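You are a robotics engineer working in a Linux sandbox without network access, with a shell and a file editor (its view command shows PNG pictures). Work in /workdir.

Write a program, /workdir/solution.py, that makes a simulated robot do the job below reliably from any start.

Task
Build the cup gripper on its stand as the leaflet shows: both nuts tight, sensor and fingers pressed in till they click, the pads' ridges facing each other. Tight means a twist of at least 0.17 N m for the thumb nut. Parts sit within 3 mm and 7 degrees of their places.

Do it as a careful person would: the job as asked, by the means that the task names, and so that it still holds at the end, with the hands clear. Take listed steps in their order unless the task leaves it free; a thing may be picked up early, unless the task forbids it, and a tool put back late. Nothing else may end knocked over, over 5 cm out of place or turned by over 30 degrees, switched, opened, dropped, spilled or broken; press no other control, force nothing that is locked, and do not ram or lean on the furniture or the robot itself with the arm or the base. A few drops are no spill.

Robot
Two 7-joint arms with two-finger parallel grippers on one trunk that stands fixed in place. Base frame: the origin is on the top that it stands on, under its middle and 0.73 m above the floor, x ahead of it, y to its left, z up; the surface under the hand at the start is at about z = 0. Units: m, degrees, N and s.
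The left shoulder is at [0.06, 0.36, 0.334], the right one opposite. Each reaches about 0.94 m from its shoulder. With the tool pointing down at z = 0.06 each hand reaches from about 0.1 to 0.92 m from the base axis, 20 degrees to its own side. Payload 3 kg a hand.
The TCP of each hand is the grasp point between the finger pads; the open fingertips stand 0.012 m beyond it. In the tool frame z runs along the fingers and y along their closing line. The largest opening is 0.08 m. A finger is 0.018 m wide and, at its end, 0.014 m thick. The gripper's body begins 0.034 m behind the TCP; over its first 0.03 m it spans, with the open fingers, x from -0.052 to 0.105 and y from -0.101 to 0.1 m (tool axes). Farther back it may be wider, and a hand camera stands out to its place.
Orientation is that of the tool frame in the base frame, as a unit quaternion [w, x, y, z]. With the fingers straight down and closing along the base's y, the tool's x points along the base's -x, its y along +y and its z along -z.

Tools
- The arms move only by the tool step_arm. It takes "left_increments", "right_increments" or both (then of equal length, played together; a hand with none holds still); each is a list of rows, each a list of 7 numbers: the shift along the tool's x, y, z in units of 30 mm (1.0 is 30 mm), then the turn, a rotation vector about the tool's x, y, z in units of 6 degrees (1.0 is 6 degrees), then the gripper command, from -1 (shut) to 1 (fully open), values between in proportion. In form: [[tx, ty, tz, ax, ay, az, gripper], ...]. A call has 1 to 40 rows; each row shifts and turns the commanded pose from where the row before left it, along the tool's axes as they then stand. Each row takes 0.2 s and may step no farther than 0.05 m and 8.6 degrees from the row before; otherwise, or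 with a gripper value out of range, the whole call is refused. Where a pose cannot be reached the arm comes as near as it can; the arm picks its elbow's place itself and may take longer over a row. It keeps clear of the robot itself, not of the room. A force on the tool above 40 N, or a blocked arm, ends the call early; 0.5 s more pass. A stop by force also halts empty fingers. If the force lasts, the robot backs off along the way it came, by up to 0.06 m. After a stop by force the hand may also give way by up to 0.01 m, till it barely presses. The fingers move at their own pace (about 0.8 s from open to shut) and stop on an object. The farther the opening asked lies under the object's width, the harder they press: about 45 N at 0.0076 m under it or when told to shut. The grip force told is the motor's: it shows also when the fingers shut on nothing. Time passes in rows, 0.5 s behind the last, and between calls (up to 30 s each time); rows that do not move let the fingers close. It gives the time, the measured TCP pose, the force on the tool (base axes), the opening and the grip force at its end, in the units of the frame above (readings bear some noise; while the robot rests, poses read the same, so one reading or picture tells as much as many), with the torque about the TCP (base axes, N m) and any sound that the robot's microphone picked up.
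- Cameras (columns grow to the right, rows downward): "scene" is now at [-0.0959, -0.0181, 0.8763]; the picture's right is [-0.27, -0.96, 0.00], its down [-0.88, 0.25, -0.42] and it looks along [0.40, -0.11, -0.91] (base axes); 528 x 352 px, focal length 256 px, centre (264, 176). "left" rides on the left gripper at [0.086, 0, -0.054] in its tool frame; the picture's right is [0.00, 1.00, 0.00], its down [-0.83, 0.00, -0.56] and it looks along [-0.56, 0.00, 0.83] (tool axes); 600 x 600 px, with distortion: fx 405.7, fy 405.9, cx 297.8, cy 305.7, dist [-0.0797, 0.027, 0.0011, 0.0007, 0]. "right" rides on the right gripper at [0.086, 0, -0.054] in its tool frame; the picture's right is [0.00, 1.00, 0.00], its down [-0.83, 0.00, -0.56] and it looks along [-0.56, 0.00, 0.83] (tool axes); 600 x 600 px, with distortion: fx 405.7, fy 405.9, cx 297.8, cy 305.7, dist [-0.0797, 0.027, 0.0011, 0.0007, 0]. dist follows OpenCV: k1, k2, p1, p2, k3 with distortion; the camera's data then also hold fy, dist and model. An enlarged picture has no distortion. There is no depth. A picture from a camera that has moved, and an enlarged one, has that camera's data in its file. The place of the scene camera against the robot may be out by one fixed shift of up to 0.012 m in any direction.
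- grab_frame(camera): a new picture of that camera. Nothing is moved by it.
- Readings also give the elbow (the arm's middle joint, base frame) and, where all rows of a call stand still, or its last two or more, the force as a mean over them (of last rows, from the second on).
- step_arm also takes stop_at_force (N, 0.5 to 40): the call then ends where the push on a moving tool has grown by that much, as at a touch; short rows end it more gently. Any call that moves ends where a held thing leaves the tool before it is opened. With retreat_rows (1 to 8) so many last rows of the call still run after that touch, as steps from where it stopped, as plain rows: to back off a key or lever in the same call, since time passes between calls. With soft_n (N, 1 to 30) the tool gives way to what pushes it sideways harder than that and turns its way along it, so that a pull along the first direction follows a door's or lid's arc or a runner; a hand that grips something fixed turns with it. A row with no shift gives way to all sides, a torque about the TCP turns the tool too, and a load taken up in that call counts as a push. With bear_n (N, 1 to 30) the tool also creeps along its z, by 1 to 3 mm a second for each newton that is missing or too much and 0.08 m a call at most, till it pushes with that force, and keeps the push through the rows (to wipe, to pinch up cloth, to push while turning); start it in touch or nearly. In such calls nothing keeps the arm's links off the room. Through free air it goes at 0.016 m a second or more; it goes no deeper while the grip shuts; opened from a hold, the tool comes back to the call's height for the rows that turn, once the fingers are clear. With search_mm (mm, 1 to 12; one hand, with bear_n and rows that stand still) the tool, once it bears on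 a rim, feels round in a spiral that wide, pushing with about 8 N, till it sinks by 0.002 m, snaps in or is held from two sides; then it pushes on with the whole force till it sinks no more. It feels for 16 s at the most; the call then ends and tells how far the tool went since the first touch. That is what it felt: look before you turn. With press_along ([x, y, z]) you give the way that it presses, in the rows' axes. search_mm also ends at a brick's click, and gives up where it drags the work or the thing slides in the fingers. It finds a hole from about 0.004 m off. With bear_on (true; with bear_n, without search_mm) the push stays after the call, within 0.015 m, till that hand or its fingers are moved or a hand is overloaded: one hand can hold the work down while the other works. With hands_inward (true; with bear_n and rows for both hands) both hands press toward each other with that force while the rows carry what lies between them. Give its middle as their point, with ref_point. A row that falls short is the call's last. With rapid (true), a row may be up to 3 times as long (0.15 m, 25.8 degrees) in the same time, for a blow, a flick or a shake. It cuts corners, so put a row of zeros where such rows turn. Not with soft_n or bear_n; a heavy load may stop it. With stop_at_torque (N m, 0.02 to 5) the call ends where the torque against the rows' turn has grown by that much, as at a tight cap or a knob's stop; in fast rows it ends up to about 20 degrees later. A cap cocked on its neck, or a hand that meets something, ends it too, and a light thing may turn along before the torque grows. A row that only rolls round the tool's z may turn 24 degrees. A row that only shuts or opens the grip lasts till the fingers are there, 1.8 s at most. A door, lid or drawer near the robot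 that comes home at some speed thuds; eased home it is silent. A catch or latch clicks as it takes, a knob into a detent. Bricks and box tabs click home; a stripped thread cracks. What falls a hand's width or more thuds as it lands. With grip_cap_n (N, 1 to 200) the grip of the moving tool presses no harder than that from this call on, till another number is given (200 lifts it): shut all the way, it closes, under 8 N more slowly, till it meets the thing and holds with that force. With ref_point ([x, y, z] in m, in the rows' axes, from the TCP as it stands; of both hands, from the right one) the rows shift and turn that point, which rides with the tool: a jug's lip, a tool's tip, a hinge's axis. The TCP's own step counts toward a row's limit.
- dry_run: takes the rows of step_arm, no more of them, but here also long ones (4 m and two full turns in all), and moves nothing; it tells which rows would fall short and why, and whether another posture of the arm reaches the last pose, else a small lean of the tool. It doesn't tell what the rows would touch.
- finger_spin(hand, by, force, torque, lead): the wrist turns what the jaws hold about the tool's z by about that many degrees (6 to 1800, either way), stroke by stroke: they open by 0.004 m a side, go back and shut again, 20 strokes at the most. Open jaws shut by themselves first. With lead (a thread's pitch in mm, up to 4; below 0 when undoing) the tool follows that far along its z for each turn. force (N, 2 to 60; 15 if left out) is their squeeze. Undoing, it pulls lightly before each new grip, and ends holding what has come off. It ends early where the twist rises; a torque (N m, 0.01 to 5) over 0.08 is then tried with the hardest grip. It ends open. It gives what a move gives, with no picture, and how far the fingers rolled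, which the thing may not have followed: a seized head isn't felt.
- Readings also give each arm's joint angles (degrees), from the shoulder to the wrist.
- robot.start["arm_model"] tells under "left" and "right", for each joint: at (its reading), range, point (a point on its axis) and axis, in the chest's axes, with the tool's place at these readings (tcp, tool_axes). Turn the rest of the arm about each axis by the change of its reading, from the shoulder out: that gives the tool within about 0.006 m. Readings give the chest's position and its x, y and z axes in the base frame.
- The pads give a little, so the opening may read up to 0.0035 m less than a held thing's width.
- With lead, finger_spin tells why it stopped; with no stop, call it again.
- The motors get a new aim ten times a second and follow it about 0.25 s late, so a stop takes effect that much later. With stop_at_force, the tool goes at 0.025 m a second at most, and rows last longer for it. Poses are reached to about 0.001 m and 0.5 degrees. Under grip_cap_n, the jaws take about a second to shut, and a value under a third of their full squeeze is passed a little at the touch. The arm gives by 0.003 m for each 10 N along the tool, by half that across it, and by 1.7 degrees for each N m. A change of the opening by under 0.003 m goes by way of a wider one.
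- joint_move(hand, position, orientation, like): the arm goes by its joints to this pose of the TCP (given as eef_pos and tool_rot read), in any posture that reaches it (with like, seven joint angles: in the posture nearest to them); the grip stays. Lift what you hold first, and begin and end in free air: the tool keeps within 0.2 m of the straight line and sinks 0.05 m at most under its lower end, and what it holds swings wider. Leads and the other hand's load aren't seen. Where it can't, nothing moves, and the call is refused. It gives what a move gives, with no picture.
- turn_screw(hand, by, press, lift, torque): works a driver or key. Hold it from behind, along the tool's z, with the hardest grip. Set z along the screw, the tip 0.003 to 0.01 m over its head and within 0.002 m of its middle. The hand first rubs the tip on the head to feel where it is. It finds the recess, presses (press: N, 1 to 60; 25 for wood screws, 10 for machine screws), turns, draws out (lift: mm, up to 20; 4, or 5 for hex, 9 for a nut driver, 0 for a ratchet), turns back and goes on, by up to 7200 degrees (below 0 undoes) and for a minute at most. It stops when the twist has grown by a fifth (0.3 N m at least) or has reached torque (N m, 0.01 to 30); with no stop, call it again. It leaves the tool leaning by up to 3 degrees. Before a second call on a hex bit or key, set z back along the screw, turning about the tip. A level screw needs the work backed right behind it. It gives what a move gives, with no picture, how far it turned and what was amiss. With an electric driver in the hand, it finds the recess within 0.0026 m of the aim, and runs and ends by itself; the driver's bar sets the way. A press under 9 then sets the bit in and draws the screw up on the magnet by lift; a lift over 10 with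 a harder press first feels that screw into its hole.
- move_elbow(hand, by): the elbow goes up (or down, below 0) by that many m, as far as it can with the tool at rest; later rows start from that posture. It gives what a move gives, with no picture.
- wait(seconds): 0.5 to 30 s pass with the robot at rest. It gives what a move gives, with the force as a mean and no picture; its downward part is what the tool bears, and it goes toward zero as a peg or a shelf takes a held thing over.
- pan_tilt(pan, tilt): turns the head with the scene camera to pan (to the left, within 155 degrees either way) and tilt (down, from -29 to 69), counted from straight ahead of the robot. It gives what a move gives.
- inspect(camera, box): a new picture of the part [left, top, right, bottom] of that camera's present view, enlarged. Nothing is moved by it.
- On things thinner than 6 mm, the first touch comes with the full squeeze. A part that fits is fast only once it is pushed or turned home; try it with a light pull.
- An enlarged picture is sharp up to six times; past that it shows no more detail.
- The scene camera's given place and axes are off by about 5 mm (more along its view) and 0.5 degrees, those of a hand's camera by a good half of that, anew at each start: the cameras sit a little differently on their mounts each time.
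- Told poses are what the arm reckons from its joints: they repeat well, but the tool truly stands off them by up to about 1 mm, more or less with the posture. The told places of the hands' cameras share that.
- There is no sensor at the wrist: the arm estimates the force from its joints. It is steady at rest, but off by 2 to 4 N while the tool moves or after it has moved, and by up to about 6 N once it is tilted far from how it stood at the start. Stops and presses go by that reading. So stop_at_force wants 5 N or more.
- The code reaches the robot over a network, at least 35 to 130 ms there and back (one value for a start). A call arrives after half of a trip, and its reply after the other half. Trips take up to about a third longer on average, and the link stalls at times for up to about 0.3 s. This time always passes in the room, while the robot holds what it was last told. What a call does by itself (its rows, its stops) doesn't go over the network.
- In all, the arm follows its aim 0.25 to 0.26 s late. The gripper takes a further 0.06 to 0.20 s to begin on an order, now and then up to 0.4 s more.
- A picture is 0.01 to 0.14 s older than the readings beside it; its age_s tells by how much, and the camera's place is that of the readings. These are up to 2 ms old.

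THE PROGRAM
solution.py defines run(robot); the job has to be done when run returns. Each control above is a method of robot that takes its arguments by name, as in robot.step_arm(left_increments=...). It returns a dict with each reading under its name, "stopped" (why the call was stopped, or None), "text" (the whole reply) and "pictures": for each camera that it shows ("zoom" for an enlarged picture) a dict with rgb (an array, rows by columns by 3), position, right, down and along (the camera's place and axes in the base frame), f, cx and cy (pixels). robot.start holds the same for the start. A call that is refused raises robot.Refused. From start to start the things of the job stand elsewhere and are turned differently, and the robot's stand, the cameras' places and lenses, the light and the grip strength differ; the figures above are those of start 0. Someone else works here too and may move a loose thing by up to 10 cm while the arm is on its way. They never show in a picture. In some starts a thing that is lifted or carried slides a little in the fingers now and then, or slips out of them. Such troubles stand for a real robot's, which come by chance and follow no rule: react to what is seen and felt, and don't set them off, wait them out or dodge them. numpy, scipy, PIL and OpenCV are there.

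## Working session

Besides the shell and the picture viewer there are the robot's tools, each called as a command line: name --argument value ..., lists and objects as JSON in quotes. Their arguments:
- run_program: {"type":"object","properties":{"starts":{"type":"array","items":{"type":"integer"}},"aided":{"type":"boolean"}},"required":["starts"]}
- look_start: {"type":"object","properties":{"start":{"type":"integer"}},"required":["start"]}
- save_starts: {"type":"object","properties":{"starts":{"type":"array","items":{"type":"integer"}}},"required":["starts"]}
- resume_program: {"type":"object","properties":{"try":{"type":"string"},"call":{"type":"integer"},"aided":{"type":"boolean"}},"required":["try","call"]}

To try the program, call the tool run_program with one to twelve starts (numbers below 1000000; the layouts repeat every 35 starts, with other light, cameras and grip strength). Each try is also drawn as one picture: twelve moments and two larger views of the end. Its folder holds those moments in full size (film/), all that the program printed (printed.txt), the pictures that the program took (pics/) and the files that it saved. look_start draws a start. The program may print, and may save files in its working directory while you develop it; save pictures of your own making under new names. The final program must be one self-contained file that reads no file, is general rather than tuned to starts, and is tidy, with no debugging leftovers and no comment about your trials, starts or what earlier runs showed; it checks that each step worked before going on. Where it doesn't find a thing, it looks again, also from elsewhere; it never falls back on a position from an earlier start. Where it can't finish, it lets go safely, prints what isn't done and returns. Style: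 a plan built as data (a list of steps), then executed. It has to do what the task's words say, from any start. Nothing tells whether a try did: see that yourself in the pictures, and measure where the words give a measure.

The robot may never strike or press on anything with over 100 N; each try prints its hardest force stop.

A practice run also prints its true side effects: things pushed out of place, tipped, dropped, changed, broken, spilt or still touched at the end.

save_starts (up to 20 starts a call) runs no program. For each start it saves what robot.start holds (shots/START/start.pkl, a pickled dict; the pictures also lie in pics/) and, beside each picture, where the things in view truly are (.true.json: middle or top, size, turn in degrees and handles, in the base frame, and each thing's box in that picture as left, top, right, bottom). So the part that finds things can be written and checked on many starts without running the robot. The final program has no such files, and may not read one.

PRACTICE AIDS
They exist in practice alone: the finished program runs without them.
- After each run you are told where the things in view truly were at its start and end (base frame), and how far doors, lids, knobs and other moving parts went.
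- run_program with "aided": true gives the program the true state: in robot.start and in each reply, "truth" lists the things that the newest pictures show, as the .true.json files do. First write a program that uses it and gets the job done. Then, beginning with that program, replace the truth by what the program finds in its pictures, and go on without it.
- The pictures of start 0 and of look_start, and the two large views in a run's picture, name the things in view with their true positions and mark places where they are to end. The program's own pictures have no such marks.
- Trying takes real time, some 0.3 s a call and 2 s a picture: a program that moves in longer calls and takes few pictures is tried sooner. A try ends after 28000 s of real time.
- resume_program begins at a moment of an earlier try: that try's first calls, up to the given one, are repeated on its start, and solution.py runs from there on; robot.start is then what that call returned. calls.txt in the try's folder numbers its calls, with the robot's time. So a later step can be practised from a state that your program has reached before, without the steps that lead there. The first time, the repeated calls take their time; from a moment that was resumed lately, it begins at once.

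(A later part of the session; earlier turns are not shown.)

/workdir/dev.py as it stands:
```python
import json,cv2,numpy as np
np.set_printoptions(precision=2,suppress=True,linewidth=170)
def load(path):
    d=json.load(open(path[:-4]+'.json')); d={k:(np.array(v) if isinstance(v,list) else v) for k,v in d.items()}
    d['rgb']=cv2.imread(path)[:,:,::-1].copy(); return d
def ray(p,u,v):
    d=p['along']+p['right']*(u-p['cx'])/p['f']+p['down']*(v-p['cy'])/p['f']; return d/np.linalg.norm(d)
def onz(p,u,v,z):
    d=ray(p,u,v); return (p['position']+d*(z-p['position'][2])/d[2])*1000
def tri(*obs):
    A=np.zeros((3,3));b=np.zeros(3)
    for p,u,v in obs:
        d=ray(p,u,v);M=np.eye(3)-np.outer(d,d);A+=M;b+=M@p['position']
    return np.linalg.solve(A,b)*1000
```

View /workdir/v/a.png

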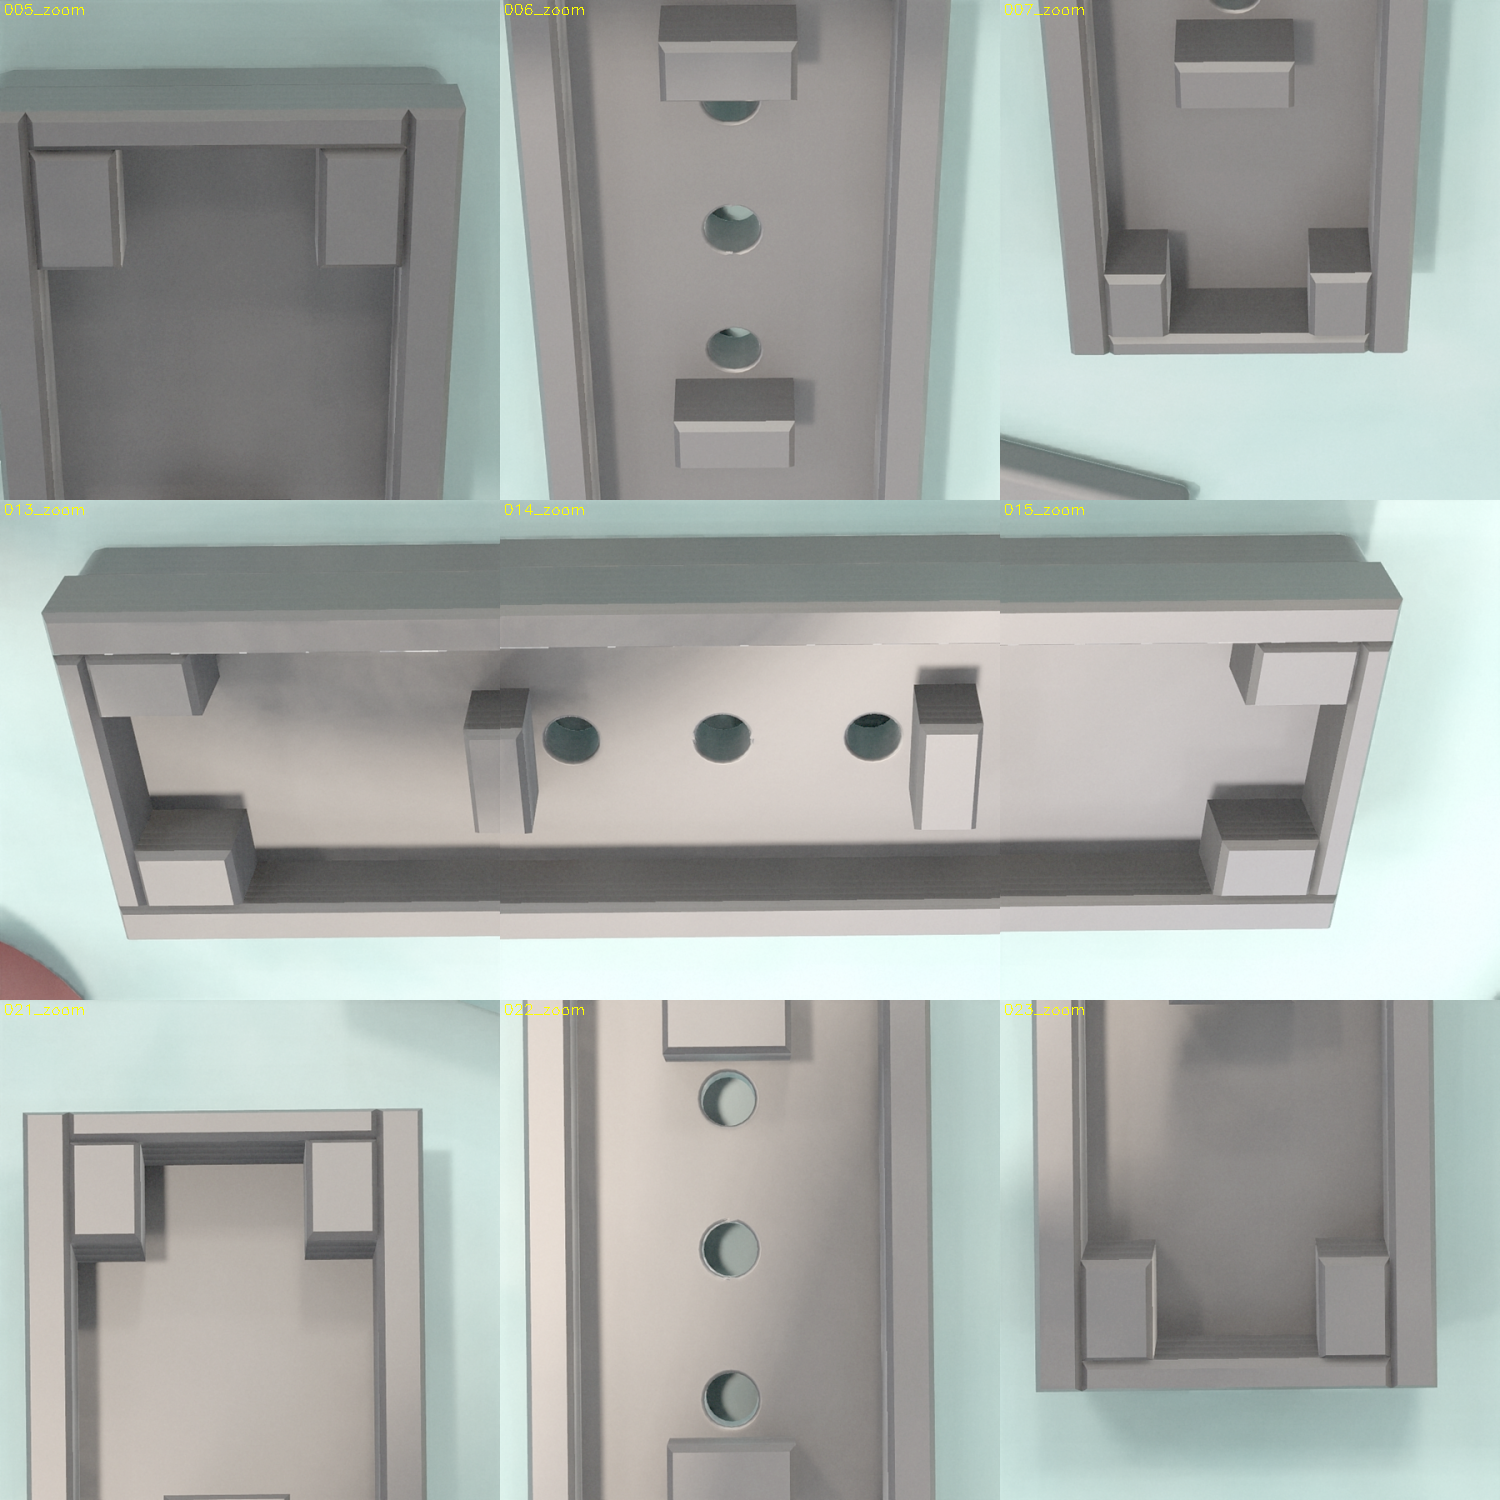

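View /workdir/v/b.png

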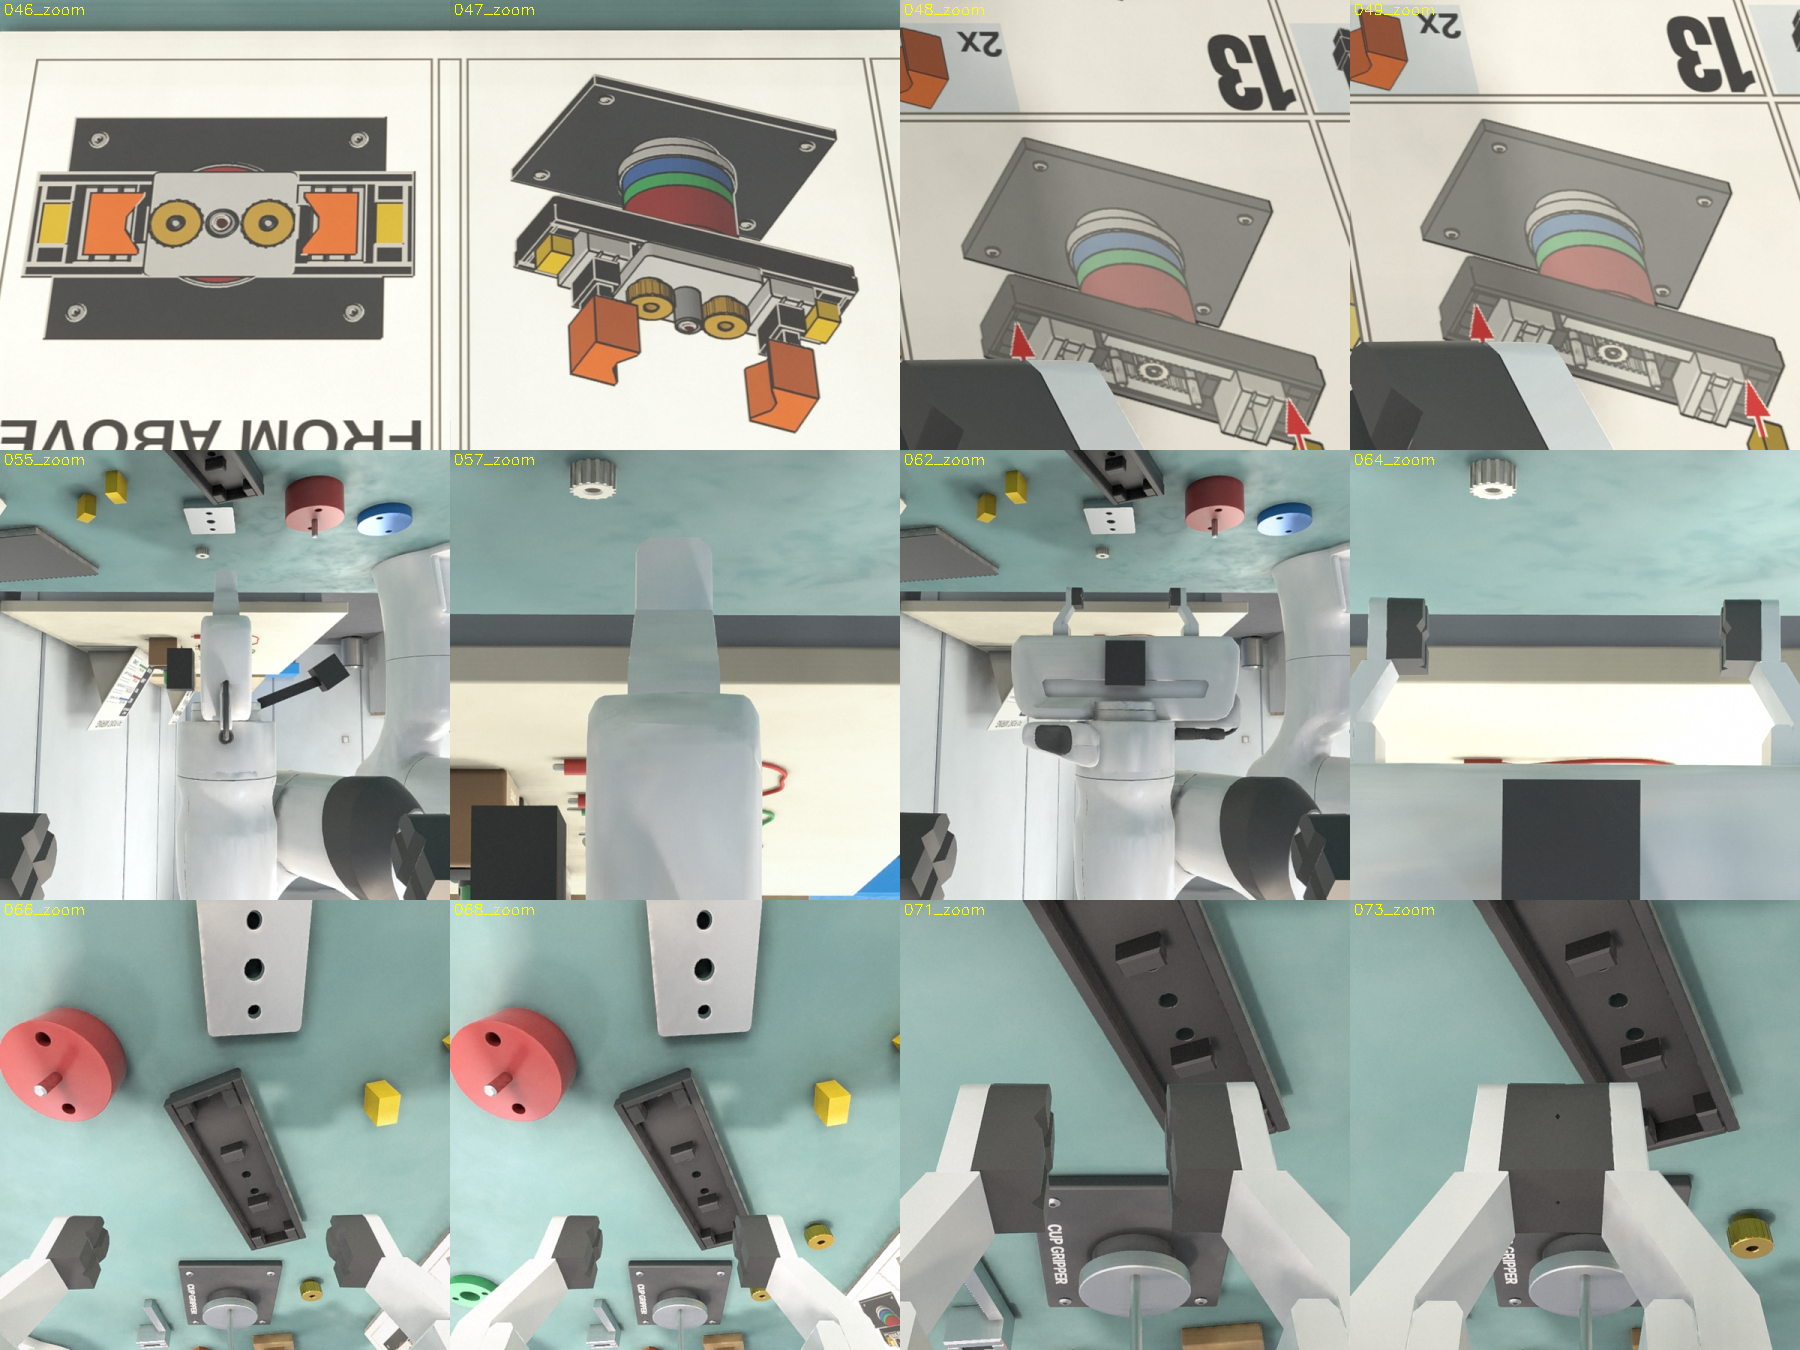

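```bash
cd /workdir; python3 - <<'EOF'
from dev import *
def ortho(p,c,yaw,z,xr,yr,s,gam=.6,step=5):
    xs=np.arange(xr[0],xr[1],1/s); ys=np.arange(yr[1],yr[0],-1/s)
    X,Y=np.meshgrid(xs,ys); a=np.radians(yaw)
    W=np.stack([c[0]+X*np.cos(a)-Y*np.sin(a),c[1]+X*np.sin(a)+Y*np.cos(a),X*0+z],-1)/1000-p['position']
    d=W@p['along']; u=p['cx']+p['f']*(W@p['right'])/d; v=p['cy']+p['f']*(W@p['down'])/d
    im=cv2.remap(p['rgb'][:,:,::-1].copy(),u.astype('f4')-.5,v.astype('f4')-.5,cv2.INTER_CUBIC); im=(255*(im/255.)**gam).astype('u1')
    for g in range(-100,101,step):
        i=int(round((g-xr[0])*s)); j=int(round((yr[1]-g)*s))
        im[::6,i:i+1]=(0,0,255) if 0<=i else im[::6,i:i+1]
        if j>=0: im[j:j+1,::6]=(0,0,255)
        cv2.putText(im,str(g),(i+1,10),0,.35,(0,0,0)); cv2.putText(im,str(g),(0,j-1),0,.35,(0,0,0))
    return im
P=lambda n:load('runs/007_start0/pics/%03d_zoom.png'%n)
k=1.2
a,b=P(22),P(14)
H=np.array([tri((a,228*k,98*k),(b,72*k,240*k)),tri((a,229*k,249*k),(b,222*k,238*k)),tri((a,231*k,399*k),(b,373*k,237*k))]);print('holes',H)
c=H[1]; yaw=np.degrees(np.arctan2(*(H[2]-H[0])[1::-1])); print(yaw)
R=np.array([[np.cos(np.radians(yaw)),np.sin(np.radians(yaw)),0],[-np.sin(np.radians(yaw)),np.cos(np.radians(yaw)),0],[0,0,1]])
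L=lambda w:R@(w-c)
a,b,d=P(23),P(15),P(7)
print('corner',L(tri((a,437*k,387*k),(b,397*k,110*k),(d,407*k,352*k))),L(tri((a,37*k,391*k),(b,331*k,428*k),(d,72*k,353*k))))
print('cblock top',L(tri((a,326*k,256*k),(b,261*k,204*k),(d,315*k,282*k))),L(tri((a,148*k,258*k),(b,228*k,350*k),(d,163*k,283*k))))
z=c[2]/1000
print('cblock foot',L(onz(d,169*k,230*k,z)),L(onz(d,308*k,229*k,z)),L(onz(d,172*k,289*k,z)),L(onz(d,106*k,230*k,z)))
print('block foot',L(onz(d,176*k,20*k,z)),L(onz(d,293*k,19*k,z)),L(onz(P(14),477*k,184*k,z)),L(onz(P(14),415*k,184*k,z)))
print('block top',L(tri((d,181*k,108*k),(P(14),470*k,328*k))),L(tri((d,289*k,107*k),(P(14),477*k,234*k))))
ims=[]
p=load('runs/006_start0/pics/005_zoom.png'); 
ims.append(ortho(p,(344.9,-451.9),-81,22.5,(-18,82),(-24,24),9))
ims.append(ortho(p,(344.9,-451.9),-81,10.5,(-18,82),(-24,24),9))
A=np.vstack(ims)
B=np.vstack([ortho(load('runs/006_start0/pics/012_zoom.png'),(318,-328),147,35,(-24,24),(-24,24),9),ortho(load('runs/006_start0/pics/016_zoom.png'),(427.3,-288.9),-80,85,(-24,24),(-24,24),9)])
im=cv2.imread('runs/007_start0/pics/046_zoom.png')[200:400]; im=cv2.resize(im,None,fx=2.22,fy=2.22,interpolation=cv2.INTER_CUBIC)
top=np.hstack([A,B]); im=cv2.resize(im,(top.shape[1],im.shape[0]))
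cv2.imwrite('v/a.png',np.vstack([top,im]))
a,b=load('runs/007_start0/pics/055_zoom.png'),load('runs/007_start0/pics/062_zoom.png')
def onplane(p,u,v,y):
    d=ray(p,u*4/3,v*4/3); return (p['position']+d*(y-p['position'][1])/d[1])*1000-[350,120,120]
print('side: box',[onplane(a,*q,.12-.018) for q in ((167,198),(193,238))],'cam',[onplane(a,*q,.105) for q in ((330,203),(349,228),(322,243),(307,218),(258,250))],'body',[onplane(a,*q,.03) for q in ((201,168),(251,168),(202,268))],'wrist',[onplane(a,*q,.12) for q in ((178,272),(275,272))])
print('front',[onplane(b,*q,.10) for q in ((112,190),(340,190),(115,265),(205,190),(245,235),(122,285),(340,280))])
b=load('runs/007_start0/pics/064_zoom.png')
print('finger',[onplane(b,*q,.111) for q in ((77,149),(38,149),(20,150),(18,205),(0,225),(78,222),(34,222),(18,265),(36,280),(35,314),(372,150),(411,150),(429,150))])
EOF
```

```text
holes [[360.76  69.2    5.23]
 [368.45  50.42   4.97]
 [376.27  31.69   5.14]]
-67.53053747698003
corner [82.99 26.39 13.79] [ 83.82 -25.26  12.77]
cblock top [67.44 12.34 13.49] [ 66.79 -10.5   14.2 ]
cblock foot [ 71.72 -10.76   0.  ] [71.61 11.03  0.  ] [ 84.88 -10.7    0.  ] [ 71.67 -20.63   0.  ]
block foot [29.84 -8.39  0.  ] [29.74  8.43  0.  ] [32.25  8.38  0.  ] [24.04  8.45  0.  ]
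block top [31.76 -6.13 14.8 ] [31.73  8.71 14.83]
side: box [array([ 51.64, -18.  ,  48.16]), array([ 28.54, -18.  ,  83.11])] cam [array([-91.3 , -15.  ,  51.69]), array([-107.43,  -15.  ,   73.7 ]), array([-83.62, -15.  ,  86.89]), array([-70.9 , -15.  ,  65.02]), array([-27.88, -15.  ,  93.17])] body [array([ 17.85, -90.  ,  38.22]), array([-17.8 , -90.  ,  38.12]), array([ 16.53, -90.  , 109.19])] wrist [array([ 43.09,   0.  , 112.53]), array([-44.15,   0.  , 112.22])]
front [array([ 99.36, -20.  ,  41.64]), array([-99.05, -20.  ,  41.06]), array([ 94.88, -20.  , 106.68]), array([ 18.35, -20.  ,  41.4 ]), array([-16.42, -20.  ,  80.57]), array([ 88.43, -20.  , 123.63]), array([-97.28, -20.  , 118.74])]
finger [array([39.13, -9.  , -8.77]), array([49.46, -9.  , -8.74]), array([54.22, -9.  , -8.46]), array([54.5 , -9.  ,  6.42]), array([59.15, -9.  , 11.81]), array([38.61, -9.  , 10.95]), array([50.2 , -9.  , 10.98]), array([54.22, -9.  , 22.52]), array([49.43, -9.  , 26.51]), array([49.55, -9.  , 35.56]), array([-38.93,  -9.  ,  -8.69]), array([-49.25,  -9.  ,  -8.72]), array([-54.  ,  -9.  ,  -8.73])]
```

View /workdir/v/a.png

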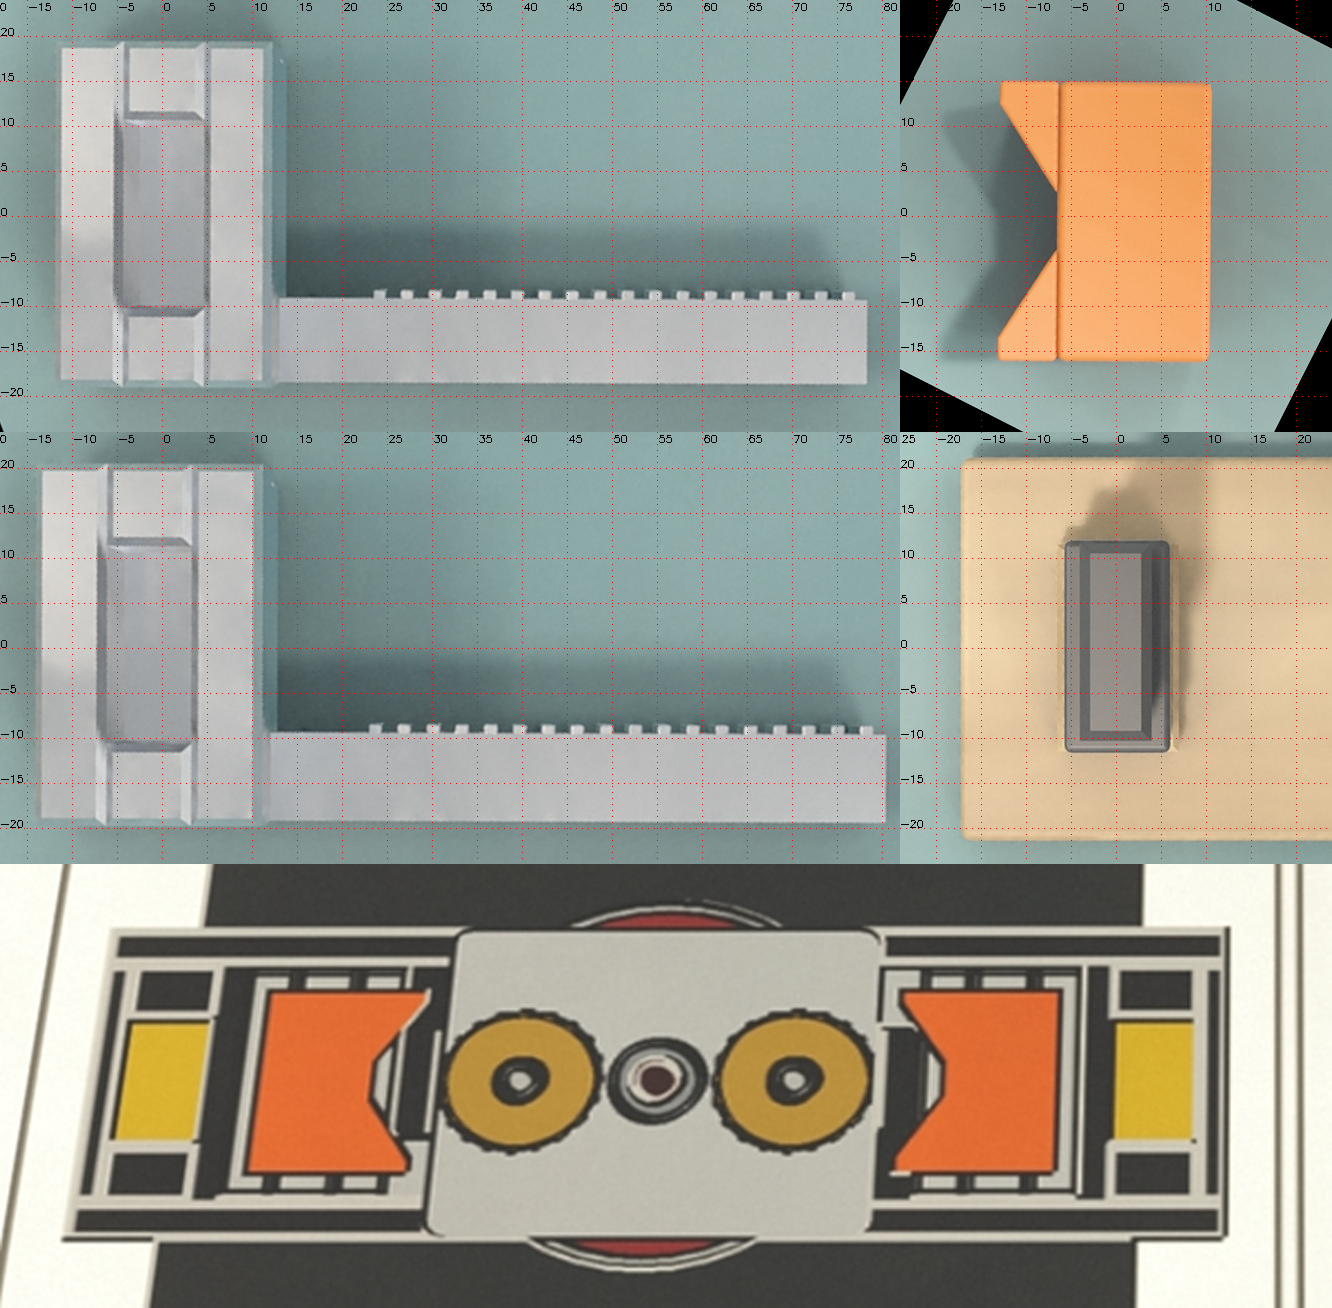

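```bash
cd /workdir
python3 - <<'EOF'
from dev import *
import pickle
from scipy.spatial.transform import Rotation as Rot
for s in range(0,8):
    d=pickle.load(open(f'shots/{s}/start.pkl','rb'))
    for h in ('left','right'):
        q=d[h+'_tool_rot']; R=Rot.from_quat([*q[1:],q[0]]).as_matrix(); p=d['pictures'][h]
        R2=np.array(d['arm_model'][h]['tool_axes']).T
        print(s,h,R2.T@(p['position']-d[h+'_eef_pos'])*1000,R2.T@p['along']*1000,R2.T@p['right']*1000,p['cx'],p['cy'],p['dist'][:2], (np.array(d['arm_model'][h]['tcp'])+d['chest position']-d[h+'_eef_pos'])*1000)
EOF
```

```text
0 left [ 85.23  -0.48 -54.85] [-562.7     0.47  826.66] [   1.2 1000.     0.1] 297.8 305.7 [-0.08  0.03] [ 0.2 -0.4  0. ]
0 right [ 86.55  -0.34 -54.69] [-562.77    0.31  826.66] [   1.  1000.     0.3] 297.8 305.7 [-0.08  0.03] [-0.2 -0.2  0. ]
1 left [ 86.08  -0.91 -54.78] [-563.76    0.1   825.92] [  -0.2 1000.    -0.2] 297.8 305.7 [-0.08  0.03] [0.  0.2 0.2]
1 right [ 86.29  -0.08 -54.71] [-563.72    0.37  826.06] [  -0.  1000.    -0.5] 297.8 305.7 [-0.08  0.03] [0.1 0.1 0.1]
2 left [ 87.02  -0.71 -54.77] [-562.95   -0.54  826.53] [   0.5 1000.     1. ] 297.8 305.7 [-0.08  0.03] [ 0.1 -0.3  0. ]
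2 right [ 86.45   0.19 -54.79] [-562.98   -0.54  826.46] [   0.  1000.     0.6] 297.8 305.7 [-0.08  0.03] [-0.2 -0.3  0.1]
3 left [ 87.18   0.44 -54.73] [-563.85    0.39  825.97] [   0.5 1000.    -0.1] 297.8 305.7 [-0.08  0.03] [-0.2  0.2  0.2]
3 right [ 86.1    0.08 -54.6 ] [-563.7     0.52  826.  ] [   0.3 1000.    -0.4] 297.8 305.7 [-0.08  0.03] [-0.2  0.1  0. ]
4 left [ 87.22   0.32 -54.77] [-563.75    1.35  826.03] [   1.  1000.    -1.1] 297.8 305.7 [-0.08  0.03] [-0.2 -0.1 -0.3]
4 right [ 86.36  -0.06 -54.57] [-563.44    1.33  826.25] [   1.  1000.    -0.9] 297.8 305.7 [-0.08  0.03] [-0.4 -0.1 -0.3]
5 left [ 85.79  -1.03 -55.02] [-561.23   -0.82  827.51] [  -1.2 1000.     0.2] 297.8 305.7 [-0.08  0.03] [-0.1 -0.2  0.3]
5 right [ 86.59  -0.1  -54.91] [-561.12   -0.93  827.66] [  -1.2 1000.     0.3] 297.8 305.7 [-0.08  0.03] [ 0.  -0.2  0.3]
6 left [ 85.48  -0.66 -54.63] [-562.55    0.72  826.77] [   1.5 1000.     0.1] 297.8 305.7 [-0.08  0.03] [ 0.2 -0.2  0. ]
6 right [ 86.39  -0.21 -54.91] [-562.62    0.28  826.76] [   1.3 1000.     0.5] 297.8 305.7 [-0.08  0.03] [-0.2 -0.2  0.1]
7 left [ 86.73   0.33 -54.75] [-561.1     0.57  827.76] [   0.  1000.    -0.8] 297.8 305.7 [-0.08  0.03] [0.1 0.1 0.1]
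7 right [ 86.32  -0.35 -54.67] [-561.13    0.81  827.78] [  -0.2 1000.    -1.1] 297.8 305.7 [-0.08  0.03] [-0.3 -0.2  0. ]
```

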